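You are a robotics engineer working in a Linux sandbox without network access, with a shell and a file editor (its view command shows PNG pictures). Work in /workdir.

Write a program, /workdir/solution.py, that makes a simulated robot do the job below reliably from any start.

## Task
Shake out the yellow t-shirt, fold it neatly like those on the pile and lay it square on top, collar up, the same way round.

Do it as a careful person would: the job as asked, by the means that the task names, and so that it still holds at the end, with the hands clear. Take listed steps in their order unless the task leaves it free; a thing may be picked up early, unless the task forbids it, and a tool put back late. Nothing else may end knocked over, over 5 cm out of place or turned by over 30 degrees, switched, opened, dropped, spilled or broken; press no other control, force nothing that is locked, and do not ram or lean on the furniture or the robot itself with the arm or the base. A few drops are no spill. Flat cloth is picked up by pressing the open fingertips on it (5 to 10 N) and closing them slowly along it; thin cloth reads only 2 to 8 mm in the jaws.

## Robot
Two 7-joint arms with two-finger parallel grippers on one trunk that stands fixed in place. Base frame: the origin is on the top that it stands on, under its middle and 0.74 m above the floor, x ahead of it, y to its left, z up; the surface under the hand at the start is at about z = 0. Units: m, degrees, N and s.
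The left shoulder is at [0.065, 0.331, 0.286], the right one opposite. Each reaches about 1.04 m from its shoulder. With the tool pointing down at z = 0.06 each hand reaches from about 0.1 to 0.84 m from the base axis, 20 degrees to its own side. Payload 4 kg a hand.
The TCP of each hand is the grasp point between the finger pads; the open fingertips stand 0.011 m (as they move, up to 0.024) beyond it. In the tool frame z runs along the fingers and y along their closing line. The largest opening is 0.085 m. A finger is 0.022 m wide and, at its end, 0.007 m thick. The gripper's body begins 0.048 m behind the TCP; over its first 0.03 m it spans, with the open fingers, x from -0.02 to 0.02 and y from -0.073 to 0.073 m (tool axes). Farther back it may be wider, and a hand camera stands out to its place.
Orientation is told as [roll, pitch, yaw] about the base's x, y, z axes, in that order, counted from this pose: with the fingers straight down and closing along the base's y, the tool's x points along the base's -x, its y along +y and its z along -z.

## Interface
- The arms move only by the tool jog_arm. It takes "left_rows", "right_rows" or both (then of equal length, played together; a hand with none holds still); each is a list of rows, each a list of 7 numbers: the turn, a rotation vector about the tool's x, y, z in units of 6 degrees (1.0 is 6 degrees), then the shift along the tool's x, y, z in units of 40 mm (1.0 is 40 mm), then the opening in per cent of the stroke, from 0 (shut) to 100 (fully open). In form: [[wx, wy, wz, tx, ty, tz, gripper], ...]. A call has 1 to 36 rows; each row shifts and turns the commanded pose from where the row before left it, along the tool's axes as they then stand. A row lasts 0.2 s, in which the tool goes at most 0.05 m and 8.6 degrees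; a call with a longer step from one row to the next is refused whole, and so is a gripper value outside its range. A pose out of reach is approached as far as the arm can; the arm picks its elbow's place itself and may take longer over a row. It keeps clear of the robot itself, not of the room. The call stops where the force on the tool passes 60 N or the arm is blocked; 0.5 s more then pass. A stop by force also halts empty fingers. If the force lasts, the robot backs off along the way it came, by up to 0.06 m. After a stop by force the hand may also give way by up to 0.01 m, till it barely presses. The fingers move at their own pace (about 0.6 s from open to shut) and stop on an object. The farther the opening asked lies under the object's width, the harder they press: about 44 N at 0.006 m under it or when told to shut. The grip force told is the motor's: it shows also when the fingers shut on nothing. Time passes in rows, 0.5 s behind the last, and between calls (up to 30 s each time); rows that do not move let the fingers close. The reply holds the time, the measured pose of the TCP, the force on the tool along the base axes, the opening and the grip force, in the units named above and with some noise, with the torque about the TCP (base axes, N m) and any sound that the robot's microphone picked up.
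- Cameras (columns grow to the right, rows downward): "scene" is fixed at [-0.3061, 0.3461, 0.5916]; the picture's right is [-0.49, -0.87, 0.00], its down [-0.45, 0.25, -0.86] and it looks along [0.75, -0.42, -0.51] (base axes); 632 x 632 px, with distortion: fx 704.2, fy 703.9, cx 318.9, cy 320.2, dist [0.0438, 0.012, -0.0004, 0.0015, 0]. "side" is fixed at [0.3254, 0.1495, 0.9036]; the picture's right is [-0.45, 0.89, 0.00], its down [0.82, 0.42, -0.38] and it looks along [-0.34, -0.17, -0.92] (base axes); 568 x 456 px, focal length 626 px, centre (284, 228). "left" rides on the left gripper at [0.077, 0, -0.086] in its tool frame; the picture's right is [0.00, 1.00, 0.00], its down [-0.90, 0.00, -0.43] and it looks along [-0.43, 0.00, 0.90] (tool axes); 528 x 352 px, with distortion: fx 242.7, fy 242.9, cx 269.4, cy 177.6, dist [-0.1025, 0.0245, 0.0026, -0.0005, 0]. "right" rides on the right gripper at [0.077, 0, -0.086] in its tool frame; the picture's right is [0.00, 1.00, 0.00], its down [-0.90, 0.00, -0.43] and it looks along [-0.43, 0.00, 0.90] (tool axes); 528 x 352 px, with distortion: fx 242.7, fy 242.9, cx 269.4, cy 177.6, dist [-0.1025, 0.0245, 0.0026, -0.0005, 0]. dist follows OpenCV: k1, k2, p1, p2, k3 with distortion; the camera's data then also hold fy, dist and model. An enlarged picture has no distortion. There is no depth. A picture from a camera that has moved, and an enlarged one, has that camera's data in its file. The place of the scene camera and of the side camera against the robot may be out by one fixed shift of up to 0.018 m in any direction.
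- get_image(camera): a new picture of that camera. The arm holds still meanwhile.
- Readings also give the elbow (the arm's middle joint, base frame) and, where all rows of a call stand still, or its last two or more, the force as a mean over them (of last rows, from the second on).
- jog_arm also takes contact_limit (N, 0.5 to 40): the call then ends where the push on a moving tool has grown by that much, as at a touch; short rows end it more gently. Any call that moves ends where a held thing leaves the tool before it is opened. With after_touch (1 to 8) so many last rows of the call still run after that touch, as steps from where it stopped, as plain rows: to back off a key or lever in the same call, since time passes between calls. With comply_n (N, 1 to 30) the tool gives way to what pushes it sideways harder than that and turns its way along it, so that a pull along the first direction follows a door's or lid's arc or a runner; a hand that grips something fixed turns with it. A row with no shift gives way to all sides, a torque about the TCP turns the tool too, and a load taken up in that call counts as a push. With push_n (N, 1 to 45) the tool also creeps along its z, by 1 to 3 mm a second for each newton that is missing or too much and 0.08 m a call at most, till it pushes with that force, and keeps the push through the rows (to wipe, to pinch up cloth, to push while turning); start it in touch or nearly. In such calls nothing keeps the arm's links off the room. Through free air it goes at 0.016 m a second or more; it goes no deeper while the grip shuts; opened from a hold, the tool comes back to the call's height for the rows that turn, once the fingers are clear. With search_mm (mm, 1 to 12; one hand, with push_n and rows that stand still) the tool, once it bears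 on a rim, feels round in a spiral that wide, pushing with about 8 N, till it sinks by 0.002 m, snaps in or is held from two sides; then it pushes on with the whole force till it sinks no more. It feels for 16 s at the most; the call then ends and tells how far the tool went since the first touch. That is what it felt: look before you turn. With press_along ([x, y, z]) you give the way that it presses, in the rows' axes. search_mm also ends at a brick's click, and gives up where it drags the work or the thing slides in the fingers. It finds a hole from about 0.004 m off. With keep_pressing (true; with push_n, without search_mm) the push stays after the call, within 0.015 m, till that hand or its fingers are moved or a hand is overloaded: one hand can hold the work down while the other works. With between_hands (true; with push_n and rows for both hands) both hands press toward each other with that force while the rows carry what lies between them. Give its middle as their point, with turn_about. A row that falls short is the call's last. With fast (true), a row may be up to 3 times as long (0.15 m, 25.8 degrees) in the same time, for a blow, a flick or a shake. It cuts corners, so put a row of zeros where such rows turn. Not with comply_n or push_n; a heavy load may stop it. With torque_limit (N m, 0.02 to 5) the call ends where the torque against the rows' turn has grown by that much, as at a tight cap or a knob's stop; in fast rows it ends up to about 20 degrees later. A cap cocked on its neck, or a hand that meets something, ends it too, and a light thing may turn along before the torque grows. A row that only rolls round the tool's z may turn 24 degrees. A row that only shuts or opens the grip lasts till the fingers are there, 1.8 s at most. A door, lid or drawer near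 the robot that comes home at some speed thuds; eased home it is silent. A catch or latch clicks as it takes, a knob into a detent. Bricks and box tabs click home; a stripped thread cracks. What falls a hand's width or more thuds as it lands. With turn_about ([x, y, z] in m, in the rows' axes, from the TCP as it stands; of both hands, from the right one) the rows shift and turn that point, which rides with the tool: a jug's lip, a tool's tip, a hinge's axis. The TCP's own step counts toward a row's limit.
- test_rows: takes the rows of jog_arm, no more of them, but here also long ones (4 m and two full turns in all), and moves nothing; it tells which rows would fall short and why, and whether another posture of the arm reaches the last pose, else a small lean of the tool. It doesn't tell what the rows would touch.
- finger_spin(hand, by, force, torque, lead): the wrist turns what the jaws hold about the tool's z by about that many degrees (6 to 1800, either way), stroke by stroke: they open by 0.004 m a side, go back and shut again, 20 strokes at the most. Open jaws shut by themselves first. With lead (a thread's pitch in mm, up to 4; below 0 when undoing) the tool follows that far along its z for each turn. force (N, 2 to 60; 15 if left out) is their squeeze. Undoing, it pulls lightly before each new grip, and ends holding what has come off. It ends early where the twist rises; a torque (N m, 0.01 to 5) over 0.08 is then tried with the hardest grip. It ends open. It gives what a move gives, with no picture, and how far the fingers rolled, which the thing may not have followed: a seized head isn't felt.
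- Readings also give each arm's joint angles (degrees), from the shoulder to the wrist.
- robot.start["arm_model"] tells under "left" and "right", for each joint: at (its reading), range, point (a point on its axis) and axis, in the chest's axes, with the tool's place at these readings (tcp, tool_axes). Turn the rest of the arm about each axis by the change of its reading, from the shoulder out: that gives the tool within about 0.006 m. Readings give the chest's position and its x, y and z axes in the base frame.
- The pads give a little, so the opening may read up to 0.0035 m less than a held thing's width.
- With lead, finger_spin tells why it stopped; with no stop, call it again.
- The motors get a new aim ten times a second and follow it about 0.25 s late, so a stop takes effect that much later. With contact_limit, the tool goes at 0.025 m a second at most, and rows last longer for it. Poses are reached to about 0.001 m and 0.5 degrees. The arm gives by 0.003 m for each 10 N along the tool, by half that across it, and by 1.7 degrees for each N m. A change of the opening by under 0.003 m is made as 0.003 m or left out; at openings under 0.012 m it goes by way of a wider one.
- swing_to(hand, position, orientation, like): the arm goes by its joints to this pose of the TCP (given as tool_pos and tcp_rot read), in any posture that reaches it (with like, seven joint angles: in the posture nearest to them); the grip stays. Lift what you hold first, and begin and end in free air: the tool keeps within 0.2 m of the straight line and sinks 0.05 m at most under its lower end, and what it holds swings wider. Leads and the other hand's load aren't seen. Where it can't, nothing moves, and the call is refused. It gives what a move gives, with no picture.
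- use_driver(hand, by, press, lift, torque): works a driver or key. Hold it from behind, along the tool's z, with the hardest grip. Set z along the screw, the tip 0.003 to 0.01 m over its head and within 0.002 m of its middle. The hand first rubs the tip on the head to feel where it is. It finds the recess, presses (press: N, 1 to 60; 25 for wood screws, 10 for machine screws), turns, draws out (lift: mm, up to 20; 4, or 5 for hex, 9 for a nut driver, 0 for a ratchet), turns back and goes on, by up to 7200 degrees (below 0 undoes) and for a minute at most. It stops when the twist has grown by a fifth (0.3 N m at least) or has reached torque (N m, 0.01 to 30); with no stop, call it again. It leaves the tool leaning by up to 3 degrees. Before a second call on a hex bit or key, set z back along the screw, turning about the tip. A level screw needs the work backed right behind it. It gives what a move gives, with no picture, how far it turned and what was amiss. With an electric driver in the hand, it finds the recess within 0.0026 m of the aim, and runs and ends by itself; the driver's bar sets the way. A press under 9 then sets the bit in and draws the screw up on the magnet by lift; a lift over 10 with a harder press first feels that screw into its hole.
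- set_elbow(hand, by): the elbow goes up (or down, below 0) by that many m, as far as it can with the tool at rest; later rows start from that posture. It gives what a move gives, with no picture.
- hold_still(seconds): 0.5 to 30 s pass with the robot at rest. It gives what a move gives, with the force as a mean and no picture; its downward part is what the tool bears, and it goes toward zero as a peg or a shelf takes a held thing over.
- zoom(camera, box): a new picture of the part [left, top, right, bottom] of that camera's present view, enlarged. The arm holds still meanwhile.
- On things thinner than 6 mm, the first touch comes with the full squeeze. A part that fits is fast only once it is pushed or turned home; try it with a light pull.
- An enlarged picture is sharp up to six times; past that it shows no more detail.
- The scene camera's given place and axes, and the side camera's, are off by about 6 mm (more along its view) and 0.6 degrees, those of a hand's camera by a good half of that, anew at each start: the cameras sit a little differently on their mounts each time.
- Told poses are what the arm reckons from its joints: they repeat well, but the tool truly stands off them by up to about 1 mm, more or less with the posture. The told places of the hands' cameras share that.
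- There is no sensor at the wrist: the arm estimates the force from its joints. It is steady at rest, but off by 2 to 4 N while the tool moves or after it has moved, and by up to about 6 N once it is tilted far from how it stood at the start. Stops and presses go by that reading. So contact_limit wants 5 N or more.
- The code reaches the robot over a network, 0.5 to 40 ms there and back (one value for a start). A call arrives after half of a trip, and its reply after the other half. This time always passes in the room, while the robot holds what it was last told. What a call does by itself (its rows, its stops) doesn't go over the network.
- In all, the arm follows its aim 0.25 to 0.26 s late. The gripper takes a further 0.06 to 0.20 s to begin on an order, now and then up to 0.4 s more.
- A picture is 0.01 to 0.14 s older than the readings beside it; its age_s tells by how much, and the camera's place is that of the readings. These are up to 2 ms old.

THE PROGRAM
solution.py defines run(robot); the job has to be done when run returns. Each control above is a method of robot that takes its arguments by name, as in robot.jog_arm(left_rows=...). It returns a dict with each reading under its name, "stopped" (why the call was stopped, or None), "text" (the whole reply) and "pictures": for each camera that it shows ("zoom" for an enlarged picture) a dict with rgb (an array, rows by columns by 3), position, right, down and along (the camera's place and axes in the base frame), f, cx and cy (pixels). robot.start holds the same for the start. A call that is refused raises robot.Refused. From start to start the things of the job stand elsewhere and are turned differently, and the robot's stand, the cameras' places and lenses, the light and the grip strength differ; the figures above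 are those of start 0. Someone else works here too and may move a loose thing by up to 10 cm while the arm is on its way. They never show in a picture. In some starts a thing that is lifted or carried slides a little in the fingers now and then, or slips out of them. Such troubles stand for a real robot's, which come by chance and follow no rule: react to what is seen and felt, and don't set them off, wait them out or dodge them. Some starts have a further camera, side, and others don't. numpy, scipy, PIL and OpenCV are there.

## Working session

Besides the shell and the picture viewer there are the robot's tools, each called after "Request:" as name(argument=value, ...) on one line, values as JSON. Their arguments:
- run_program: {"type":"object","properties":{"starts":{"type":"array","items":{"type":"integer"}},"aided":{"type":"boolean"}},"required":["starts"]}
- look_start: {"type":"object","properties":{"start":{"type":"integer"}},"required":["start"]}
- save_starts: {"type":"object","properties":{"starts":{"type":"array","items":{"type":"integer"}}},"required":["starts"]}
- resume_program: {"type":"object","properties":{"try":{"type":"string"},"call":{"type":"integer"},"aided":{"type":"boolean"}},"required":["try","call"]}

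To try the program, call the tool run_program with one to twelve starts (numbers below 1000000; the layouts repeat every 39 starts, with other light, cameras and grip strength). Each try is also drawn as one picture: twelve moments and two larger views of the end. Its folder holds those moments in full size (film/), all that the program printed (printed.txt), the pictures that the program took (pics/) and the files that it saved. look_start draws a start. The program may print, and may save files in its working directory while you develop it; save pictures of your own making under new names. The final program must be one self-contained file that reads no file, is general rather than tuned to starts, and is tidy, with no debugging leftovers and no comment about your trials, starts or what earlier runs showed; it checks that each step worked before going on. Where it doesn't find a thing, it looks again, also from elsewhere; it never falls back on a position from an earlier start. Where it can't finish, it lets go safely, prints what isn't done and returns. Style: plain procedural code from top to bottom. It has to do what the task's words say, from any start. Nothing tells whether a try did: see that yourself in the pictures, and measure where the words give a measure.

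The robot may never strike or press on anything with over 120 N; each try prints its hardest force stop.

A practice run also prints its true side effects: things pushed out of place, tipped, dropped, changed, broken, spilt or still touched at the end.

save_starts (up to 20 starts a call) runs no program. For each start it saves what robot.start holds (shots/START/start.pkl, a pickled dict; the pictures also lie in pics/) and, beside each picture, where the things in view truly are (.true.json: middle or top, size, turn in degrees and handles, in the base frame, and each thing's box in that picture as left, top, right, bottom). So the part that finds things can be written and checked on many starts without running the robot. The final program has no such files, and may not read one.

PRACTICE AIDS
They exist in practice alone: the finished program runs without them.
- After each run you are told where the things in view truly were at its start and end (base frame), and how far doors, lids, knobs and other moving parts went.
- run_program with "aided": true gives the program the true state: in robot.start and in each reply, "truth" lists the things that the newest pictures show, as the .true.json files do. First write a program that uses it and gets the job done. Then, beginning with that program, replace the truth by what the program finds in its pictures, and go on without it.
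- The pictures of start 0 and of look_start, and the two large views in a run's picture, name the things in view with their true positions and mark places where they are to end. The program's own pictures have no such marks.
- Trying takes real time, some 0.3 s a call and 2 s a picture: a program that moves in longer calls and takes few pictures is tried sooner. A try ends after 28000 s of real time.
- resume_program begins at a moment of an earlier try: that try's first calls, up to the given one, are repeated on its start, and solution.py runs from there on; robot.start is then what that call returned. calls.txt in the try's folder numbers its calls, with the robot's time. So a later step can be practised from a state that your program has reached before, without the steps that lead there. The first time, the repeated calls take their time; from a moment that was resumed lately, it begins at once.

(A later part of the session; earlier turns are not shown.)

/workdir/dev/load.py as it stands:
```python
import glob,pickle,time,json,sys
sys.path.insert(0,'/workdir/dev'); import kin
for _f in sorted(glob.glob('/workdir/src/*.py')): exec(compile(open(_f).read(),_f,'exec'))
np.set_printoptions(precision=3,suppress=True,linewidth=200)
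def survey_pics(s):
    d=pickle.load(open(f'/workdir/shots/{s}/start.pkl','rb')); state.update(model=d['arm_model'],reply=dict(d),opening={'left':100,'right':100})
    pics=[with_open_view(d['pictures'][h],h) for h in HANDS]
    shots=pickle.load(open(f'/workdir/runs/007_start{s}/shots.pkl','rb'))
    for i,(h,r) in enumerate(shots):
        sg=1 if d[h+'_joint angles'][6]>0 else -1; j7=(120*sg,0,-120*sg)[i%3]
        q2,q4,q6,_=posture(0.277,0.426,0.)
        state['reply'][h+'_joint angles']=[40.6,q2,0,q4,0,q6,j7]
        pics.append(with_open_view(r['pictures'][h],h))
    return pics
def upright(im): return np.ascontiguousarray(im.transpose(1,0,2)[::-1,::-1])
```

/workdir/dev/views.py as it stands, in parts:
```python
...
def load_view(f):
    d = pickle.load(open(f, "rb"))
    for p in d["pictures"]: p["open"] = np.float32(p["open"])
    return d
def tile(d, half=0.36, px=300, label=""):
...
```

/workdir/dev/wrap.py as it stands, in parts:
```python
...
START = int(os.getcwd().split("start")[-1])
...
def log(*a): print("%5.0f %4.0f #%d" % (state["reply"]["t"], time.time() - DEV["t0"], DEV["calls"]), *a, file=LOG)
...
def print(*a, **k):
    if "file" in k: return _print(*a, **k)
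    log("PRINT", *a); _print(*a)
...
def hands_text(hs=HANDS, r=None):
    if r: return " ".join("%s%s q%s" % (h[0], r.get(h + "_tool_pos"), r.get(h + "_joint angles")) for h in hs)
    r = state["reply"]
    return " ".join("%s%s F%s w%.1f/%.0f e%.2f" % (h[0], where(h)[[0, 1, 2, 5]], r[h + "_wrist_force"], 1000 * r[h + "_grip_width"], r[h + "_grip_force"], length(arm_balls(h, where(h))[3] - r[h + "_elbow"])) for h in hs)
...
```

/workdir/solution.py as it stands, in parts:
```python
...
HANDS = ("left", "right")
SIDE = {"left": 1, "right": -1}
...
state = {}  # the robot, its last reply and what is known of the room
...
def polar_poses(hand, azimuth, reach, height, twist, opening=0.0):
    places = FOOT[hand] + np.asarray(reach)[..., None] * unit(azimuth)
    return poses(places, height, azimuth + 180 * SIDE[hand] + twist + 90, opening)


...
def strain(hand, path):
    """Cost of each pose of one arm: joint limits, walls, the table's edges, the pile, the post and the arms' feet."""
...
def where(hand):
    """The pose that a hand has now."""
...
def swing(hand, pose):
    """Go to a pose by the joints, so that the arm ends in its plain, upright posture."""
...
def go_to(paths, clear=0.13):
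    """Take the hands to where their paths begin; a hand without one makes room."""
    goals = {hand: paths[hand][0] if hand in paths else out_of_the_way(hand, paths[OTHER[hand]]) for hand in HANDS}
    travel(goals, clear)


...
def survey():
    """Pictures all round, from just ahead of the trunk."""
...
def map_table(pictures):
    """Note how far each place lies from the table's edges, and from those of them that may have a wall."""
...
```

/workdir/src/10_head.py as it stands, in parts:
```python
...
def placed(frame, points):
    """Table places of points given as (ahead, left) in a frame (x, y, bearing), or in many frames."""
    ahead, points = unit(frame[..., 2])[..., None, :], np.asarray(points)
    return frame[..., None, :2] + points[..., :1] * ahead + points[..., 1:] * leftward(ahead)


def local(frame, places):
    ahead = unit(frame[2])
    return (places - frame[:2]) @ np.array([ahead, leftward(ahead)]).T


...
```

```bash
cd /workdir; ls runs/013_start16 runs/013_start16/pics | head -50; sed -n 14,22p runs/013_start16/calls.txt | cut -c1-600; cat dev/kin.py; python3 - <<'EOF'
import pickle
d=pickle.load(open('/workdir/shots/0/start.pkl','rb'))
print(d['arm_model']['right']); print(d['text'][:1500])
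EOF
```

```text
runs/013_start16:
calls.txt
film
film.png
log.txt
pics
printed.txt
solution.py
view01.pkl
view02.pkl
view03.pkl
view04.pkl
view05.pkl
view06.pkl
view07.pkl
view08.pkl
view09.pkl
view10.pkl

runs/013_start16/pics:
000_left.json
000_left.png
000_right.json
000_right.png
000_scene.json
000_scene.png
000_side.json
000_side.png
002_left.json
002_left.png
005_left.json
005_left.png
008_left.json
008_left.png
010_right.json
010_right.png
013_right.json
013_right.png
016_right.json
016_right.png
018_right.json
018_right.png
026_right.json
026_right.png
028_left.json
028_left.png
042_right.json
042_right.png
046_right.json
046_right.png
14 36.1 s get_image
15 38.8 s jog_arm
16 39.7 s jog_arm
17 41.7 s jog_arm
18 42.9 s jog_arm
19 45.1 s jog_arm
20 45.1 s get_image
21 50.1 s jog_arm
22 50.1 s get_image
import numpy as np, pickle
from scipy.spatial.transform import Rotation as Rot
R0=np.diag([-1.,1.,-1.])
def rodr(a,t):
    K=np.array([[0,-a[2],a[1]],[a[2],0,-a[0]],[-a[1],a[0],0]])
    return np.eye(3)+np.sin(t)*K+(1-np.cos(t))*K@K
def fk(m,q):
    R=np.eye(3); t=np.array([0,0,0.2858]); pts=[];axs=[]
    for i in range(7):
        p=np.array(m['point'][i]); a=np.array(m['axis'][i]); a=a/np.linalg.norm(a)
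        pts.append(R@p+t); axs.append(R@a)
        Q=rodr(a,np.radians(q[i]-m['at'][i]))
        t=t+R@(p-Q@p); R=R@Q
    return R@np.array(m['tcp'])+t, R@np.array(m['tool_axes']).T, np.array(pts), np.array(axs)
def ik(m,q,p,R,it=30):
    q=np.array(q,float); lo,hi=np.array(m['range']).T
    for _ in range(it):
        c,C,pts,axs=fk(m,q)
        e=np.r_[p-c,0.3*Rot.from_matrix(R@C.T).as_rotvec()]
        if np.linalg.norm(e)<5e-4: break
        J=np.vstack([np.cross(axs,c-pts).T,0.3*axs.T])
        free=np.ones(7,bool)
        for k in range(3):
            Jf=J*free
            dq=np.degrees(Jf.T@np.linalg.solve(Jf@Jf.T+1e-4*np.eye(6),e))
            dq*=min(1,15/max(np.abs(dq).max(),1e-9))
            hit=((q+dq>hi)&(q>=hi-1e-6))|((q+dq<lo)&(q<=lo+1e-6))
            if not hit.any(): break
            free&=~hit
        q=np.clip(q+dq,lo,hi)
    return q,np.linalg.norm(e)
if __name__=='__main__':
    d=pickle.load(open('shots/2/start.pkl','rb')); M=d['arm_model']
    np.set_printoptions(precision=3,suppress=True)
    for h in M:
        print(h); r=fk(M[h],np.zeros(7)); print(r[0],r[1],r[2],r[3],sep='\n')
    for h,q in [('left',[17.8, 21.7, -39.4, 44.4, 15.5, 117.4, 132.2]),('right',[-86.8, 86.2, -96.4, 112.9, -3.8, 63.7, 175.3])]:
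        print(fk(M[h],q)[:2])
{'at': [44.28, 18.0, 0.07, 78.58, -0.07, 83.57, 135.76], 'range': [[-175.0, 175.0], [-126.0, 126.0], [-175.0, 175.0], [2.0, 145.0], [-175.0, 175.0], [-117.0, 117.0], [-175.0, 175.0]], 'point': [[0.06, -0.33, -0.1283], [0.0638, -0.3338, 0.0], [0.1148, -0.293, 0.2001], [0.1569, -0.243, 0.4002], [0.3008, -0.0941, 0.3763], [0.3762, -0.0206, 0.3641], [0.3756, -0.0207, 0.1967]], 'axis': [[0.0, 0.0, 1.0], [-0.6982, 0.7159, 0.0], [-0.2213, -0.2158, -0.951], [-0.6973, 0.7168, -0.0004], [-0.7121, -0.6927, 0.1147], [-0.6972, 0.7169, 0.0009], [0.0025, 0.0012, 1.0]], 'slides': [False, False, False, False, False, False, False], 'tcp': [0.3753, -0.0208, 0.0546], 'tool_axes': [[-1.0, 0.0007, 0.0025], [0.0007, 1.0, -0.0012], [-0.0025, -0.0012, -1.0]]}
t: 0.0
left_tool_pos: [0.2651, 0.2673, 0.3699]
left_tcp_rot: [-0.1, 0.0, 0.1]
left_wrist_force: [0.0, 0.0, 0.0]
left_torque: [0.0, 0.0, 0.0]
left_grip_width: 0.0853
left_grip_force: 0.1
left_joint angles: [81.1, -22.9, 39.6, 107.5, 14.3, 90.4, 136.3]
left_elbow: [0.0418, 0.4891, 0.6751]
right_tool_pos: [0.3753, -0.0208, 0.3403]
right_tcp_rot: [-0.1, 0.1, 0.0]
right_wrist_force: [0.0, 0.0, 0.0]
right_torque: [0.0, 0.0, 0.0]
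right_grip_width: 0.0853
right_grip_force: 0.1
right_joint angles: [44.3, 18.0, 0.1, 78.6, -0.1, 83.6, 135.8]
right_elbow: [0.1571, -0.243, 0.686]
chest position: [0.0, 0.0001, 0.2858]
chest axes: [[1.0, 0.0002, 0.0], [-0.0002, 1.0, 0.0], [0.0, 0.0, 1.0]]
```

```bash
cd /workdir; cat > dev/e7.py <<'EOF'
def q(h): return np.array(state["reply"][h + "_joint angles"])
def dev_run(robot):
    state.update(robot=robot, reply=robot.start, model=robot.start["arm_model"], opening=dict.fromkeys(HANDS, 100.0), holds=[], laid=None, misses=0)
    pictures = survey(); map_table(pictures)
    rng = np.random.default_rng(START); REC = []
    class Rec:
        Refused = robot.Refused
        def __getattr__(s, n): return getattr(robot, n)
        def set_elbow(s, **k): return state["reply"]
        def jog_arm(s, **k):
            n = len(next(iter(k.values())))
            for a in range(0, n, 6):
                kk = {h: r[a:a + 6] for h, r in k.items()}
                b = state["reply"]; r = robot.jog_arm(**kk); state["reply"] = r
                REC.append(({x: y for x, y in b.items() if x not in ("pictures", "truth")}, kk, {x: y for x, y in r.items() if x not in ("pictures", "truth")}))
            return r
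    state["robot"] = Rec()
    for i in range(14):
        h = HANDS[rng.integers(2)]
        for _ in range(200):
            g = polar_poses(h, SIDE[h] * rng.uniform(-90, 30), rng.uniform(0.18, 0.7), rng.choice([0.15, 0.15, 0.3, 0.5]), rng.uniform(-130, 130), 100.0)
            if strain(h, g) < 0.02: break
        try: go_to({h: g[None]}, 0.15)
        except Trouble as e: log("trouble", e)
        log(i, hands_text(), q("left").round(), q("right").round())
        for h in HANDS:
            if np.abs(q(h)[[2, 4]]).max() > 35:
                t = state["reply"]["t"]; p = where(h)
                try: swing(h, p); log("reset", h, "%.1f s" % (state["reply"]["t"] - t), q(h).round(), state["reply"]["text"][-200:].replace("\n", "|") if i < 4 else "")
                except robot.Refused as e: pass
        if i % 4 == 0:
            rows = [[0, 0, rng.uniform(-20, 20), rng.uniform(-8, 8), rng.uniform(-8, 8), 0, 100] for _ in range(3)]
            t = time.time(); r = robot.test_rows(left_rows=rows, right_rows=rows[::-1]); log("test_rows %.2f s" % (time.time() - t), {k: v for k, v in r.items() if k not in ("truth",)})
            rows = [[0, 0, 0.2, 0.05, 0, 0, 100]] * 30
            t = time.time(); r = robot.test_rows(left_rows=rows); log("test_rows %.2f s" % (time.time() - t), r["text"])
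        pickle.dump((REC, robot.start["arm_model"]), open("rec.pkl", "wb"))
EOF
cat src/*.py dev/wrap.py dev/e7.py > solution.py
```

```text
(no output)
```

Request:
run_program(starts=[4,24,11,25,26,29], aided=true)

```text
start 4: the program ran to its end; ended at 117 s after 71 calls; force stops 0; side effects: none; picture: runs/014_start4/film.png
truly, at the start (base frame, m): yellow t-shirt middle [0.378, 0.223, 0.03], its own corners (two of the hem, then the upper outer ends) [[0.312, 0.269, 0.002], [0.357, 0.2, 0.005], [0.337, 0.147, 0.001], [0.356, 0.326, 0.001]], the middle of its top edge [0.462, 0.166, 0.009], 17% lying open; folded red t-shirt middle [0.347, -0.27, 0.052], turned -90.0 degrees; folded cream t-shirt middle [0.358, -0.271, 0.031], turned -89.0 degrees; folded green t-shirt middle [0.35, -0.268, 0.01], turned -91.0 degrees
truly, at the end (base frame, m): yellow t-shirt middle [0.378, 0.223, 0.03], its own corners (two of the hem, then the upper outer ends) [[0.312, 0.269, 0.002], [0.357, 0.2, 0.005], [0.337, 0.147, 0.001], [0.356, 0.326, 0.001]], the middle of its top edge [0.462, 0.166, 0.009], 17% lying open; folded red t-shirt middle [0.347, -0.27, 0.052], turned -90.0 degrees; folded cream t-shirt middle [0.358, -0.271, 0.031], turned -89.0 degrees; folded green t-shirt middle [0.35, -0.268, 0.01], turned -91.0 degrees

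start 24: the program ran to its end; ended at 112 s after 65 calls; force stops 0; side effects: none; picture: runs/014_start24/film.png
truly, at the start (base frame, m): yellow t-shirt middle [0.418, 0.046, 0.03], its own corners (two of the hem, then the upper outer ends) [[0.339, 0.059, 0.002], [0.41, 0.016, 0.005], [0.414, -0.041, 0.001], [0.355, 0.129, 0.001]], the middle of its top edge [0.519, 0.031, 0.009], 18% lying open; folded red t-shirt middle [0.347, -0.42, 0.052], turned -90.0 degrees; folded cream t-shirt middle [0.358, -0.421, 0.031], turned -89.0 degrees; folded green t-shirt middle [0.349, -0.418, 0.01], turned -91.0 degrees
truly, at the end (base frame, m): yellow t-shirt middle [0.418, 0.046, 0.03], its own corners (two of the hem, then the upper outer ends) [[0.339, 0.059, 0.002], [0.41, 0.016, 0.005], [0.414, -0.041, 0.001], [0.355, 0.129, 0.001]], the middle of its top edge [0.519, 0.031, 0.009], 18% lying open; folded red t-shirt middle [0.347, -0.42, 0.052], turned -90.0 degrees; folded cream t-shirt middle [0.358, -0.421, 0.031], turned -89.0 degrees; folded green t-shirt middle [0.349, -0.418, 0.01], turned -91.0 degrees

start 11: the program ran to its end; ended at 129 s after 78 calls; force stops 0; side effects: none; picture: runs/014_start11/film.png
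truly, at the start (base frame, m): yellow t-shirt middle [0.401, 0.138, 0.03], its own corners (two of the hem, then the upper outer ends) [[0.321, 0.133, 0.002], [0.399, 0.108, 0.005], [0.416, 0.053, 0.001], [0.32, 0.205, 0.001]], the middle of its top edge [0.503, 0.146, 0.009], 18% lying open; folded red t-shirt middle [0.347, -0.32, 0.052], turned -90.0 degrees; folded cream t-shirt middle [0.358, -0.321, 0.031], turned -89.0 degrees; folded green t-shirt middle [0.35, -0.318, 0.01], turned -91.0 degrees
truly, at the end (base frame, m): yellow t-shirt middle [0.401, 0.138, 0.03], its own corners (two of the hem, then the upper outer ends) [[0.321, 0.133, 0.002], [0.399, 0.108, 0.005], [0.416, 0.053, 0.001], [0.32, 0.205, 0.001]], the middle of its top edge [0.503, 0.146, 0.009], 18% lying open

start 25: the program ran to its end; ended at 110 s after 63 calls; force stops 0; side effects: none; picture: runs/014_start25/film.png
truly, at the start (base frame, m): yellow t-shirt middle [0.444, 0.117, 0.03], its own corners (two of the hem, then the upper outer ends) [[0.37, 0.149, 0.002], [0.429, 0.09, 0.005], [0.42, 0.034, 0.001], [0.402, 0.213, 0.001]], the middle of its top edge [0.539, 0.079, 0.009], 18% lying open; folded red t-shirt middle [0.347, -0.32, 0.052], turned -90.0 degrees
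truly, at the end (base frame, m): yellow t-shirt middle [0.444, 0.117, 0.03], its own corners (two of the hem, then the upper outer ends) [[0.37, 0.149, 0.002], [0.429, 0.09, 0.005], [0.42, 0.034, 0.001], [0.402, 0.213, 0.001]], the middle of its top edge [0.539, 0.079, 0.009], 18% lying open; folded red t-shirt middle [0.347, -0.32, 0.052], turned -90.0 degrees; folded cream t-shirt middle [0.358, -0.321, 0.031], turned -89.0 degrees; folded green t-shirt middle [0.35, -0.318, 0.01], turned -91.0 degrees

start 26: the program ran to its end; ended at 122 s after 70 calls; force stops 0; side effects: none; picture: runs/014_start26/film.png
truly, at the start (base frame, m): yellow t-shirt middle [0.298, 0.184, 0.03], its own corners (two of the hem, then the upper outer ends) [[0.218, 0.194, 0.002], [0.29, 0.154, 0.005], [0.296, 0.097, 0.001], [0.231, 0.265, 0.001]], the middle of its top edge [0.399, 0.172, 0.009], 18% lying open; folded red t-shirt middle [0.297, -0.32, 0.052], turned -90.0 degrees; folded cream t-shirt middle [0.308, -0.321, 0.031], turned -89.0 degrees; folded green t-shirt middle [0.3, -0.318, 0.01], turned -91.0 degrees
truly, at the end (base frame, m): yellow t-shirt middle [0.298, 0.184, 0.03], its own corners (two of the hem, then the upper outer ends) [[0.218, 0.194, 0.002], [0.29, 0.154, 0.005], [0.296, 0.097, 0.001], [0.231, 0.265, 0.001]], the middle of its top edge [0.399, 0.172, 0.009], 18% lying open; folded red t-shirt middle [0.297, -0.32, 0.052], turned -90.0 degrees; folded cream t-shirt middle [0.308, -0.321, 0.031], turned -89.0 degrees; folded green t-shirt middle [0.3, -0.318, 0.01], turned -91.0 degrees

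start 29: the program ran to its end; ended at 109 s after 63 calls; force stops 0; side effects: none; picture: runs/014_start29/film.png
truly, at the start (base frame, m): yellow t-shirt middle [0.387, 0.123, 0.03], its own corners (two of the hem, then the upper outer ends) [[0.308, 0.134, 0.002], [0.379, 0.093, 0.005], [0.385, 0.036, 0.001], [0.322, 0.205, 0.001]], the middle of its top edge [0.488, 0.11, 0.009], 18% lying open; folded red t-shirt middle [0.297, -0.32, 0.052], turned -90.0 degrees; folded cream t-shirt middle [0.308, -0.321, 0.031], turned -89.0 degrees; folded green t-shirt middle [0.3, -0.317, 0.01], turned -91.0 degrees
truly, at the end (base frame, m): yellow t-shirt middle [0.387, 0.123, 0.03], its own corners (two of the hem, then the upper outer ends) [[0.308, 0.134, 0.002], [0.379, 0.093, 0.005], [0.385, 0.036, 0.001], [0.322, 0.205, 0.001]], the middle of its top edge [0.488, 0.11, 0.009], 18% lying open
```

```bash
cd /workdir; grep -E "test_rows|reset|trouble" runs/014_start4/log.txt | cut -c1-700; grep -h reset runs/014_start*/log.txt | cut -c1-100 | head -20
cat > dev/fitik.py <<'EOF'
import glob,pickle,sys,numpy as np
sys.path.insert(0,'/workdir/dev'); import kin
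from scipy.spatial.transform import Rotation as Rot
from scipy.optimize import least_squares
np.set_printoptions(precision=2,suppress=True,linewidth=200)
D=[]
for f in glob.glob('/workdir/runs/014_start*/rec.pkl'):
    REC,M=pickle.load(open(f,'rb'))
    for b,k,a in REC:
        for h in ('left','right'):
            if h+'_rows' in k and 'short' not in a['text']:
                q0,q1=np.array(b[h+'_joint angles']),np.array(a[h+'_joint angles'])
                if np.abs(q1-q0).max()>3: D.append((M[h],q0,np.array(k[h+'_rows']),q1,h))
print(len(D))
def sim(m,q,rows,W=np.ones(7),sub=2):
    p,R,_,_=kin.fk(m,q); q=q.copy()
    for w in rows:
        for s in range(1,sub+1):
            pt=p+R@w[3:6]*0.04*s/sub; Rt=R@Rot.from_rotvec(w[:3]*6*s/sub,degrees=True).as_matrix()
            for _ in range(2):
                c,C,pts,axs=kin.fk(m,q); e=np.r_[pt-c,Rot.from_matrix(Rt@C.T).as_rotvec()]
                J=np.vstack([np.cross(axs,c-pts).T,axs.T])*W
                q=q+np.degrees(W*(J.T@np.linalg.solve(J@J.T+1e-6*np.eye(6),e)))
        p,R=pt,Rt
    c,C,pts,axs=kin.fk(m,q); n=np.linalg.svd(np.vstack([np.cross(axs,c-pts).T,axs.T]))[2][-1]
    return q,n*np.sign(n[2]*1.0-n[0]*0.01)
if __name__=='__main__':
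  for m,q0,rows,q1,h in D[:60]:
    q,n=sim(m,q0,rows); print(h[0],len(rows),q0.round(),(q1-q0).round(),'null err %.1f'%((q1-q)@n),'rest %.1f'%np.linalg.norm((q1-q)-((q1-q)@n)*n),n)
EOF
python3 dev/fitik.py
```

```text
   35   26 #15 TEXT test_rows left hand would fall short: row 3 (row 3: joint 6, 7 at its end (1 is at the shoulder); short by 0.011 m and 24.0 degrees; another posture of the arm reaches the last pose) | right hand would fall short: row 1, 2, 3 (row 1: joint 4 at its end (1 is at the shoulder); short by 0.026 m and 48.0 degrees; no clear posture reaches the last pose from here; it does with the tool turned by [13.0, 2.0, 7.0] degrees about the base axes) lNone qNone rNone qNone
   35   26 #15 test_rows 1.76 s {'stopped': None, 'text': 'left hand would fall short: row 3 (row 3: joint 6, 7 at its end (1 is at the shoulder); short by 0.011 m and 24.0 degrees; another posture of the arm reaches the last pose)\nright hand would fall short: row 1, 2, 3 (row 1: joint 4 at its end (1 is at the shoulder); short by 0.026 m and 48.0 degrees; no clear posture reaches the last pose from here; it does with the tool turned by [13.0, 2.0, 7.0] degrees about the base axes)', 'left hand would fall short': 'row 3 (row 3: joint 6, 7 at its end (1 is at the shoulder); short by 0.011 m and 24.0 degrees; another posture of the arm reaches the last pose)', 'right hand would fall short': '
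   35   26 #16 test_rows 0.09 s every row is in reach
   50   35 #26 reset left 2.5 s [ -25.    6.    4.   63.   -0.  104. -121.] ht_joint angles: [29.4, 35.7, 3.1, 26.0, -2.5, 87.5, -108.4]|right_elbow: [0.277, -0.214, 0.627]|chest position: [-0.0, -0.0001, 0.2858]|chest axes: [[1.0, 0.0, 0.0], [0.0, 1.0, 0.0], [0.0, 0.0, 1.0]]
   70   53 #40 TEXT test_rows left hand would fall short: row 1, 2, 3 (row 1: joint 4, 6 at its end (1 is at the shoulder); short by 0.11 m and 7.0 degrees; no clear posture reaches the last pose from here) | right hand would fall short: row 2, 3 (row 2: the arm would meet the other arm; short by 0.026 m and 0.0 degrees; no clear posture reaches the last pose from here; it does with the tool turned by [-1.0, -30.0, 0.0] degrees about the base axes) lNone qNone rNone qNone
   70   53 #40 test_rows 2.29 s {'stopped': None, 'text': 'left hand would fall short: row 1, 2, 3 (row 1: joint 4, 6 at its end (1 is at the shoulder); short by 0.11 m and 7.0 degrees; no clear posture reaches the last pose from here)\nright hand would fall short: row 2, 3 (row 2: the arm would meet the other arm; short by 0.026 m and 0.0 degrees; no clear posture reaches the last pose from here; it does with the tool turned by [-1.0, -30.0, 0.0] degrees about the base axes)', 'left hand would fall short': 'row 1, 2, 3 (row 1: joint 4, 6 at its end (1 is at the shoulder); short by 0.11 m and 7.0 degrees; no clear posture reaches the last pose from here)', 'right hand would fall short': 'row
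   70   53 #41 test_rows 0.14 s every row is in reach
   90   70 #51 reset left 2.7 s [63. 61. -1. 33.  1. 86. 31.] 
   97   81 #56 TEXT test_rows left hand would fall short: row 3 (row 3: the arm would meet the robot's body; short by 0.108 m and 15.0 degrees; no clear posture reaches the last pose from here; it does with the tool turned by [-7.0, -13.0, 0.0] degrees about the base axes) | right hand would fall short: row 1, 2, 3 (row 1: joint 6 at its end (1 is at the shoulder); short by 0.149 m and 22.0 degrees; no clear posture reaches the last pose from here) lNone qNone rNone qNone
   97   81 #56 test_rows 4.60 s {'stopped': None, 'text': "left hand would fall short: row 3 (row 3: the arm would meet the robot's body; short by 0.108 m and 15.0 degrees; no clear posture reaches the last pose from here; it does with the tool turned by [-7.0, -13.0, 0.0] degrees about the base axes)\nright hand would fall short: row 1, 2, 3 (row 1: joint 6 at its end (1 is at the shoulder); short by 0.149 m and 22.0 degrees; no clear posture reaches the last pose from here)", 'left hand would fall short': "row 3 (row 3: the arm would meet the robot's body; short by 0.108 m and 15.0 degrees; no clear posture reaches the last pose from here; it does with the tool turned by [-7.0, -13.0, 0.0]
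   97   81 #57 test_rows 0.11 s every row is in reach
  113   96 #68 TEXT test_rows left hand would fall short: row 3 (row 3: the arm would meet the robot's body; short by 0.056 m and 1.0 degrees; no clear posture reaches the last pose from here) lNone qNone rNone qNone
  113   96 #68 test_rows 1.20 s {'stopped': None, 'text': "left hand would fall short: row 3 (row 3: the arm would meet the robot's body; short by 0.056 m and 1.0 degrees; no clear posture reaches the last pose from here)", 'left hand would fall short': "row 3 (row 3: the arm would meet the robot's body; short by 0.056 m and 1.0 degrees; no clear posture reaches the last pose from here)", 'pictures': {}}
  113   96 #69 test_rows 0.12 s every row is in reach
   57   49 #29 reset left 3.9 s [  -7.   22.    2.   79.   -1.   80. -124.] nt angles: [45.4, 22.9, 
   59   52 #30 reset right 2.6 s [75. 18.  0. 94. -0. 68. 45.] oint angles: [75.0, 17.7, 0.4, 94.3, 
   70   60 #37 reset left 2.6 s [ 23.  26.  -1. 102.   1.  52.  38.] oint angles: [73.2, 2.6, -1.4, 
   52   38 #25 reset left 2.2 s [  3.  20.  -1. 113.  -0.  48. 116.] ght_joint angles: [51.5, -1.8, 
   75   57 #40 reset right 2.5 s [-27.  -2.   4.  86.   0.  96. -43.] 
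   85   64 #47 reset left 2.8 s [-13.  19.   1.  48.  -2. 102. -97.] 
  106   76 #59 reset right 3.4 s [ 29.  11.  -1. 125.   0.  43.  48.] 
   67   43 #32 reset left 3.8 s [  1. -16.   2. 119.   1.  77. 104.] 
  106   70 #59 reset left 2.8 s [ 27.   7.  -4. 131.   0.  43.  14.] 
   57   38 #28 reset left 2.6 s [-15.  -2.  14.  86.   0.  96. 120.] right_joint angles: [69.9, 26.2
   80   57 #43 reset left 2.8 s [ -21.   33.    0.   90.   -0.   58. -129.] 
  104   79 #57 reset left 3.6 s [ -6.   1. -21. 138.   1.  42.  64.] 
   53   41 #27 reset right 2.3 s [ 50.  27.  -2. 101.   2.  52.  67.] ht_joint angles: [50.0, 26.7, 
   80   64 #44 reset left 2.8 s [ 74.   2.  -2. 137.  -0.  41.  -4.] 
   90   74 #51 reset left 2.4 s [  23.   26.    1.  101.   -1.   53. -114.] 
   96   78 #54 reset right 2.3 s [ 17.  24.   0.  75.  -0.  81. -50.] 
   50   35 #26 reset left 2.5 s [ -25.    6.    4.   63.   -0.  104. -121.] ht_joint angles: [29.4, 
   90   70 #51 reset left 2.7 s [63. 61. -1. 33.  1. 86. 31.] 
386
r 6 [  32.   -4.   -7.   86.   -0.   98. -118.] [ 4.  1. -2. -3.  0.  2. 32.] null err -0.8 rest 0.5 [ 0.74 -0.01  0.67  0.02  0.04 -0.   -0.07]
r 6 [ 36.  -4.  -9.  83.  -0. 100. -86.] [ 5.  1. -3. -4.  0.  3. 39.] null err -0.9 rest 0.3 [ 0.73 -0.01  0.68  0.02  0.03 -0.   -0.05]
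r 3 [ 40.  -3. -12.  80.  -0. 103. -47.] [ 2.  0. -2. -2.  0.  1. 20.] null err -0.4 rest 0.2 [ 0.73 -0.01  0.68  0.02  0.02 -0.   -0.04]
r 6 [ 42.  -2. -14.  78.  -0. 104. -28.] [ 4.  0. -3. -3. -0.  1. 39.] null err -0.7 rest 0.5 [ 0.73 -0.01  0.68  0.02  0.02 -0.   -0.04]
r 6 [ 46.  -2. -17.  75.  -1. 105.  12.] [ 4. -1. -3. -2. -0. -0. 40.] null err -0.7 rest 0.7 [ 0.74 -0.01  0.67  0.02  0.04 -0.   -0.06]
r 3 [ 50.  -3. -20.  73.  -1. 105.  51.] [ 2. -0. -1. -1. -1. -0. 20.] null err -0.4 rest 0.8 [ 0.75 -0.    0.66  0.02  0.05 -0.   -0.07]
l 6 [ 29.  -2.  13.  86.   0.  96. 120.] [  9.  10.  -8.   4.  -1. -15. -41.] null err -1.0 rest 0.2 [ 0.64 -0.01  0.75  0.02 -0.11  0.    0.12]
r 6 [ 52.  -4. -20.  72.  -2. 105.  72.] [-17.  -2.  18.   7.   2.   0.  -2.] null err -0.9 rest 0.3 [ 0.76 -0.02  0.63  0.02  0.07 -0.   -0.11]
l 6 [38.  8.  6. 90. -1. 82. 79.] [ 21.  15.  -1.  -2.  -1. -14. -50.] null err 1.3 rest 0.2 [ 0.51 -0.01  0.74  0.02 -0.32  0.01  0.29]
r 6 [ 35.  -6.  -2.  79.  -0. 105.  70.] [-14.  -6.  22.  10.   4.  -3.  -8.] null err 4.5 rest 0.6 [ 0.79 -0.06  0.55  0.01  0.13  0.01 -0.23]
l 5 [58. 24.  5. 88. -2. 68. 30.] [ 20.  14.   4.  -7.  -4.  -6. -39.] null err 0.7 rest 0.4 [ 0.4   0.02  0.69  0.02 -0.47  0.04  0.37]
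r 5 [ 20. -12.  20.  89.   4. 102.  62.] [-14.  -8.  10.   8.   6.  -1. -14.] null err -0.3 rest 0.9 [ 0.79 -0.17  0.35  0.01  0.2   0.07 -0.42]
l 6 [ 78.  38.   9.  81.  -6.  62. -10.] [ 1. -6. -0.  5.  1.  1. -1.] null err -0.4 rest 0.4 [ 0.45  0.02  0.71  0.02 -0.41  0.03  0.35]
r 6 [  6. -20.  30.  97.  10. 101.  48.] [ -5.  16.  -5.  -2.  -8. -11. -38.] null err -0.8 rest 0.6 [ 0.74 -0.04  0.67  0.02  0.06  0.   -0.07]
l 6 [ 80.  31.   9.  86.  -5.  63. -10.] [ 1. -8. -0.  5.  1.  2. -1.] null err -0.5 rest 0.3 [ 0.51  0.01  0.74  0.02 -0.32  0.02  0.3 ]
r 6 [ 1. -4. 25. 94.  2. 90. 10.] [ 10.  17.  -6.  -9.  -6.  -6. -61.] null err -0.7 rest 0.3 [ 0.59  0.02  0.77  0.02 -0.16  0.01  0.18]
l 5 [ 80.  24.   9.  91.  -4.  65. -11.] [ 1. -6. -0.  3.  1.  3. -1.] null err -0.5 rest 0.3 [ 0.56  0.    0.75  0.02 -0.24  0.01  0.25]
r 5 [ 12.  12.  20.  85.  -4.  83. -50.] [ 16.  14.   2. -12.  -5.  -1. -52.] null err -0.5 rest 0.8 [ 0.45  0.06  0.77  0.02 -0.34  0.05  0.28]
l 6 [ 81.  18.   8.  94.  -3.  68. -12.] [ -8.  -6.   9.  18.  -2. -12. -19.] null err -1.7 rest 0.2 [ 0.61  0.02  0.74  0.02 -0.19  0.02  0.22]
l 5 [ 73.  12.  18. 112.  -4.  56. -31.] [ -5.  -3.  13.  17.  -2. -13. -18.] null err 3.3 rest 0.4 [ 0.63  0.03  0.73  0.02 -0.17  0.02  0.21]
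l 6 [ 68.   9.  31. 129.  -7.  43. -49.] [ -9. -11.   1.  -1.   8.  10.  44.] null err -2.0 rest 0.5 [ 0.71 -0.04  0.7   0.02  0.05 -0.   -0.05]
l 6 [ 59.  -2.  32. 128.   1.  54.  -4.] [  3. -15.   8.  -4.  10.  16.  48.] null err 1.6 rest 0.2 [ 0.74 -0.18  0.47  0.01  0.23  0.06 -0.38]
l 4 [ 62. -17.  40. 124.  11.  69.  44.] [  7. -12.   1.  -4.   7.  14.  25.] null err 0.1 rest 0.6 [ 0.69 -0.28  0.2   0.    0.24  0.18 -0.55]
r 6 [  28.   26.   22.   73.   -9.   82. -103.] [ 5. -9. -9.  3.  6.  4. 25.] null err -0.2 rest 0.5 [ 0.54  0.01  0.78  0.02 -0.23  0.01  0.22]
r 5 [ 33.  17.  12.  76.  -4.  86. -78.] [ 4. -7. -9.  0.  3.  7. 27.] null err -0.5 rest 0.4 [ 0.61 -0.02  0.77  0.02 -0.13  0.    0.14]
r 6 [ 37.  10.   3.  77.  -0.  93. -51.] [ 4. -7. -9. -2.  1.  9. 35.] null err -0.8 rest 0.4 [ 0.67 -0.02  0.73  0.02 -0.04 -0.    0.05]
r 5 [ 40.   3.  -6.  75.   0. 102. -16.] [  3. -10.  -3.   1.  -2.   3.  32.] null err -0.7 rest 0.4 [ 0.77 -0.    0.61  0.02  0.09 -0.   -0.13]
l 6 [  1. -16.   2. 119.   1.  77. 104.] [-4.  6.  5. -1.  0. -5. -1.] null err 0.2 rest 0.5 [ 0.76 -0.03  0.61  0.02  0.12  0.   -0.19]
r 6 [ 43.  -7.  -9.  75.  -2. 105.  15.] [  3.  13.  -5. -12.   3.  -0. -44.] null err -0.6 rest 0.8 [ 0.64 -0.04  0.76  0.02 -0.09 -0.    0.08]
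l 6 [ -2. -10.   8. 118.   1.  72. 103.] [-5.  7.  7. -2. -0. -5.  1.] null err 0.1 rest 0.5 [ 0.72 -0.03  0.69  0.02  0.04  0.   -0.05]
r 6 [ 46.   6. -14.  63.   2. 105. -29.] [ 11.  12.   8. -16.   1.  -1. -48.] null err 4.1 rest 0.5 [ 0.44 -0.05  0.81  0.02 -0.33 -0.01  0.2 ]
l 4 [ -8.  -3.  14. 116.   1.  67. 104.] [-4.  5.  5. -2. -2. -3.  2.] null err 0.1 rest 0.2 [ 0.69 -0.01  0.72  0.02 -0.02  0.    0.04]
r 4 [ 57.  18.  -6.  48.   2. 104. -77.] [  5.   8.   5. -12.  -2.  -0. -31.] null err -0.0 rest 0.6 [ 0.32 -0.03  0.81  0.02 -0.46 -0.    0.19]
r 6 [  63.   27.   -1.   35.    0.  104. -108.] [-17. -19.   3.  26.  -1.   0.  21.] null err -0.1 rest 0.5 [ 0.61 -0.02  0.77  0.02 -0.12  0.    0.11]
r 1 [ 46.   7.   2.  61.  -0. 104. -88.] [-3. -4.  1.  5. -0.  0.  5.] null err -0.2 rest 0.5 [ 0.67 -0.02  0.74  0.02 -0.05  0.    0.05]
r 6 [ 43.   3.   3.  66.  -0. 105. -83.] [  5. -12.  -8.  41.   0. -23.   6.] null err -1.7 rest 0.9 [ 0.76 -0.01  0.62  0.02  0.1  -0.   -0.16]
r 1 [ 48.  -9.  -5. 108.  -0.  82. -76.] [ 1. -2. -1.  8. -1. -6.  2.] null err -0.5 rest 0.5 [ 0.76  0.    0.6   0.02  0.12 -0.   -0.2 ]
r 6 [ 48. -11.  -6. 115.  -1.  76. -74.] [-18.  18.  18.  -3.  -0. -15.  35.] null err -2.1 rest 0.6 [ 0.66 -0.    0.74  0.02 -0.1   0.    0.12]
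r 6 [ 31.   7.  12. 112.  -1.  61. -39.] [-29.  18.  10.  -9. -10.  -7.  43.] null err 3.8 rest 0.7 [ 0.5   0.05  0.7   0.02 -0.36  0.05  0.36]
r 1 [  2.  25.  22. 103. -11.  54.   4.] [-6.  3. -0. -2. -1. -0.  6.] null err -0.4 rest 0.4 [ 0.47  0.07  0.69  0.02 -0.39  0.07  0.37]
r 6 [ -4.  27.  22. 101. -12.  54.  10.] [ 23.  -2.   2. -20.   3.  22. -39.] null err -1.0 rest 1.0 [ 0.47  0.07  0.76  0.02 -0.33  0.05  0.29]
r 6 [ 18.  25.  23.  81. -10.  76. -29.] [ 20.   7.   1. -36.  -4.  29. -41.] null err 1.0 rest 1.3 [ 0.32  0.05  0.8   0.02 -0.44  0.05  0.25]
r 5 [ 38.  33.  24.  45. -13. 105. -69.] [ 19.  -3.   0. -13.  -2.  -0. -34.] null err -1.1 rest 1.0 [ 0.27  0.04  0.8   0.02 -0.5   0.05  0.18]
l 6 [-12.   2.  19. 114.  -1.  65. 106.] [-10. -10. -34. -10.  -1.  20. -62.] null err -28.0 rest 0.6 [ 0.76 -0.02  0.63  0.02  0.09  0.   -0.14]
r 6 [  57.   30.   25.   32.  -15.  104. -103.] [ 2. -5.  0. 13.  3.  0.  2.] null err -0.3 rest 0.9 [ 0.37  0.05  0.81  0.02 -0.39  0.05  0.22]
l 6 [-22.  -8. -15. 103.  -2.  84.  44.] [ -4. -12. -13. -16.  -8.  23. -57.] null err 0.9 rest 0.5 [ 0.8   0.14  0.33  0.01  0.19 -0.08 -0.43]
r 6 [  59.   24.   25.   45.  -12.  104. -102.] [ 3. -6.  3. 16.  3. -2.  1.] null err 2.8 rest 0.2 [ 0.49  0.05  0.8   0.02 -0.26  0.03  0.22]
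l 2 [-26. -19. -28.  87. -10. 107. -13.] [-3. -8.  8. -2. -8.  4. -6.] null err -1.2 rest 0.3 [ 0.78  0.13  0.14  0.    0.23 -0.16 -0.53]
r 2 [  62.   19.   28.   61.   -9.  102. -101.] [ 1. -3. -0.  6.  2. -3. -1.] null err -0.2 rest 0.1 [ 0.53  0.05  0.79  0.02 -0.21  0.03  0.21]
l 6 [-29. -28. -21.  85. -18. 111. -20.] [  7.  12. -18.  26.   8. -30.  18.] null err 0.1 rest 0.4 [ 0.77  0.17  0.44  0.01  0.2  -0.07 -0.38]
r 6 [  63.   15.   27.   67.   -8.   99. -101.] [-6.  0.  3.  0. -1.  0.  0.] null err -0.4 rest 0.3 [ 0.52  0.06  0.79  0.02 -0.22  0.03  0.21]
l 4 [-22. -16. -39. 112. -10.  81.  -1.] [ 10.  27.  -8.  18.  22. -38.   2.] null err 2.5 rest 1.0 [ 0.55 -0.15  0.69  0.01 -0.29 -0.05  0.34]
r 4 [  58.   16.   30.   67.   -8.   99. -101.] [-5.  0.  2. -0. -0.  0.  1.] null err -0.5 rest 0.3 [ 0.51  0.07  0.8   0.02 -0.22  0.03  0.22]
l 6 [ 27.   7.  -4. 131.   0.  43.  14.] [-0. -6. -0. -6. -0. 11.  0.] null err -0.3 rest 0.1 [ 0.7  -0.02  0.71  0.02 -0.02  0.    0.03]
r 6 [  52.   16.   33.   67.   -9.  100. -100.] [-15. -10.   1.  35.   5. -26.  48.] null err -2.0 rest 0.4 [ 0.66  0.02  0.74  0.02 -0.07  0.01  0.1 ]
l 5 [ 26.   2.  -4. 126.  -0.  54.  14.] [-0. -5.  0. -7. -0. 12.  0.] null err -0.1 rest 0.3 [ 0.72 -0.02  0.69  0.02  0.04 -0.   -0.06]
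r 5 [ 37.   5.  34. 102.  -3.  73. -52.] [-38.  -0. -14.  31.   0. -31.  59.] null err -29.3 rest 1.6 [ 0.65  0.04  0.73  0.02 -0.12  0.01  0.17]
r 6 [  36.   -5.   -3.   86.   -0.   98. -119.] [ -5.  18.   1.  13.   1. -30.  36.] null err -1.2 rest 0.9 [ 0.6  -0.02  0.75  0.02 -0.18 -0.    0.2 ]
r 3 [ 32.  14.  -2.  99.   0.  68. -83.] [ -4.  15.  -0.  -1.   0. -14.  22.] null err 2.9 rest 0.5 [ 0.47 -0.04  0.69  0.02 -0.4  -0.01  0.37]
l 6 [ 42.  -5.   2.  86.   0.  98. 120.] [ -4.   0.  -0.  -2.  -0.   2. -34.] null err -0.7 rest 0.3 [ 0.75 -0.02  0.66  0.02  0.05 -0.   -0.08]
```

```bash
cd /workdir; cat > dev/o9.py <<'EOF'
# close views of parcels: before and after the carry. args: run dirs
exec(open("dev/views.py").read().split("if __name__")[0])
tiles=[[],[]]
for r in sys.argv[1:]:
    ds=[load_view(f) for f in sorted(glob.glob(r+"/view*.pkl"))[-4:]]
    for row,tag in enumerate(("fold_hem","stack")):
        d=[d for d in ds if d["tag"]==tag]
        if not d: tiles[row].append(np.zeros((380,380,3),np.uint8)); continue
        d=d[-1]; im=tile(d,half=0.19,px=380,label=r.split("/")[-1]+" "+tag)
        im=np.uint8(np.clip(im*(200/np.percentile(im[...,0],98)),0,255))
        if tag=="stack":
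            P=d["truth"]["folded red t-shirt"]; c=placed(np.r_[P["centre"][:2],P["yaw"]],np.array([[1,1],[1,-1],[-1,-1],[-1,1]])*np.array(P["size"][:2])/2)
            cv2.polylines(im,[np.int32((local(np.r_[d["middle"],-90],c)*[1,-1]+0.19)/0.38*380)],True,(255,255,255),1)
        tiles[row].append(im)
n=len(tiles[0]); rows=[]
for a in range(0,n,5):
    for t in tiles: rows.append(np.hstack((t[a:a+5]+[t[0]*0]*5)[:min(n,5)]))
cv2.imwrite("v/a.png",np.vstack(rows)[...,::-1])
EOF
python3 dev/o9.py runs/013_start{2,30,4,10,24}; for s in 2 30 4 10 24; do echo == $s; grep -A22 "DONE fold_hem" runs/013_start$s/log.txt | grep -E "sides|pinched|release|plan|CHECK|pile |set_elbow" | cut -c1-250; done; ls runs/013_start2/pics | tail -12
```

```text
== 2
  327 1464 #133 set_elbow left
  332 1471 #136 set_elbow left
  334 1471 #137 pile {'frame': array([ 0.299, -0.373,  0.   ]), 'size': array([0.228, 0.204]), 'height': np.float64(0.056774129755882176)} {'centre': [0.297, -0.37, 0.052], 'yaw': -90.0}
  334 1471 #137 sides [ 0.228 -0.097  0.446  0.098] size [0.219 0.194]
  334 1472 #137 plan [0.02 0.01 0.01 0.01 0.01 0.01 0.1  0.1  0.07 0.05 0.03 0.02 0.01]
  342 1500 #140 pinched l[  0.415   0.245   0.007 179.102] F[-2.0, 4.8, 19.1] w6.8/14 e0.01 r[   0.253    0.251    0.007 -180.447] F[1.0, 3.2, 9.7] w8.8/12 e0.04
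  349 1585 #143 set_elbow right
  356 1627 #147 release l[  0.366  -0.293   0.081 269.593] F[1.6, -0.7, -0.3] w6.4/11 e0.03 r[  0.366  -0.452   0.08  -89.9  ] F[0.2, 0.4, 0.9] w7.7/6 e0.02
  362 1654 #150 sides [-0.111 -0.098  0.121  0.1  ] size [0.232 0.198]
== 30
  348 1512 #138 pile {'frame': array([ 0.828,  0.049, 90.   ]), 'size': array([0.228, 0.202]), 'height': np.float64(0.060429754152212446)} {'centre': [0.823, 0.045, 0.052], 'yaw': -1.0}
  348 1512 #138 sides [ 0.227 -0.104  0.458  0.103] size [0.23  0.207]
  348 1512 #138 plan [0.02 0.   0.   0.   0.01 0.01 0.05 0.05 0.03 0.01 0.01 0.01 0.01]
  359 1546 #142 pinched l[  0.399  -0.178   0.007 151.699] F[-0.5, -1.8, 9.6] w6.4/19 e0.04 r[  0.257  -0.1     0.007 -27.495] F[-4.1, -5.2, 21.0] w6.4/22 e0.00
  369 1652 #148 release l[  0.909   0.127   0.085 179.778] F[-0.1, 1.4, 0.8] w6.4/19 e0.02 r[ 0.748  0.127  0.086 -0.054] F[-1.3, -1.5, 1.3] w5.5/20 e0.06
  376 1678 #151 sides [-0.091 -0.109  0.131  0.099] size [0.222 0.208]
  376 1678 #151 CHECK the shirt does not lie square on the pile
== 4
  295 1213 #128 pile {'frame': array([ 0.346, -0.273,  0.   ]), 'size': array([0.234, 0.208]), 'height': np.float64(0.056500292431535266)} {'centre': [0.347, -0.27, 0.052], 'yaw': -90.0}
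  295 1213 #128 sides [ 0.228 -0.106  0.451  0.102] size [0.223 0.208]
  295 1214 #128 plan [0.01 0.01 0.01 0.01 0.01 0.01 0.01 0.01 0.01 0.01 0.01 0.01 0.01]
  302 1251 #131 pinched l[  0.193  -0.002   0.007 152.898] F[1.1, -3.1, 15.8] w4.4/30 e0.01 r[   0.336   -0.072    0.007 -207.468] F[-1.8, -3.5, 15.9] w7.3/6 e0.05
  308 1344 #134 set_elbow right
  312 1395 #138 release l[ 0.427 -0.193  0.08  89.696] F[-1.5, -0.4, -0.9] w4.4/30 e0.03 r[   0.426   -0.353    0.079 -269.997] F[-0.3, 0.4, -1.6] w6.8/4 e0.07
  320 1431 #141 sides [-0.129 -0.097  0.123  0.105] size [0.252 0.202]
  320 1431 #141 CHECK a part of the shirt sticks out
== 10
  404 1888 #162 pile {'frame': array([ 0.299, -0.373,  0.   ]), 'size': array([0.23 , 0.206]), 'height': np.float64(0.057282014226613685)} {'centre': [0.297, -0.37, 0.052], 'yaw': -90.0}
  404 1888 #162 sides [ 0.228 -0.105  0.457  0.107] size [0.229 0.213]
  404 1888 #162 plan [0.01 0.01 0.01 0.01 0.01 0.01 0.01 0.01 0.01 0.   0.01 0.01 0.01]
  411 1916 #165 pinched l[  0.202  -0.069   0.006 156.701] F[-3.0, 0.4, 13.3] w5.9/21 e0.04 r[   0.35    -0.128    0.006 -203.269] F[-3.6, -4.1, 18.3] w4.3/20 e0.07
  417 1981 #168 set_elbow right
  423 2013 #172 release l[ 0.376 -0.293  0.09  89.693] F[-1.7, 0.2, 0.4] w5.0/34 e0.05 r[   0.377   -0.453    0.091 -269.901] F[-1.6, -1.0, 1.3] w4.3/21 e0.02
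  432 2037 #177 sides [-0.122 -0.082  0.12   0.188] size [0.242 0.27 ]
  432 2037 #177 CHECK the shirt does not lie square on the pile
== 24
  498 2076 #202 pile {'frame': array([ 0.347, -0.421,  0.   ]), 'size': array([0.232, 0.21 ]), 'height': np.float64(0.057200475200270495)} {'centre': [0.347, -0.42, 0.052], 'yaw': -90.0}
  498 2076 #202 sides [ 0.227 -0.108  0.457  0.11 ] size [0.23  0.217]
  498 2077 #202 plan [0.01 0.01 0.01 0.01 0.01 0.01 0.01 0.01 0.   0.01 0.01 0.01 0.  ]
  506 2104 #205 pinched l[  0.202  -0.071   0.006 145.892] F[-3.4, -4.1, 15.3] w4.9/18 e0.01 r[   0.334   -0.157    0.006 -214.17 ] F[-4.1, -2.5, 22.1] w2.9/8 e0.01
  517 2176 #211 release l[ 0.432 -0.342  0.081 90.312] F[1.2, -0.3, 2.1] w4.3/30 e0.01 r[   0.433   -0.502    0.083 -269.802] F[-0.1, 1.8, 1.1] w2.9/8 e0.08
  524 2191 #214 sides [-0.108 -0.073  0.109  0.167] size [0.217 0.24 ]
  524 2191 #214 CHECK the shirt does not lie square on the pile
172_left.json
172_left.png
179_scene.json
179_scene.png
180_left.json
180_left.png
181_right.json
181_right.png
184_right.json
184_right.png
185_scene.json
185_scene.png
```

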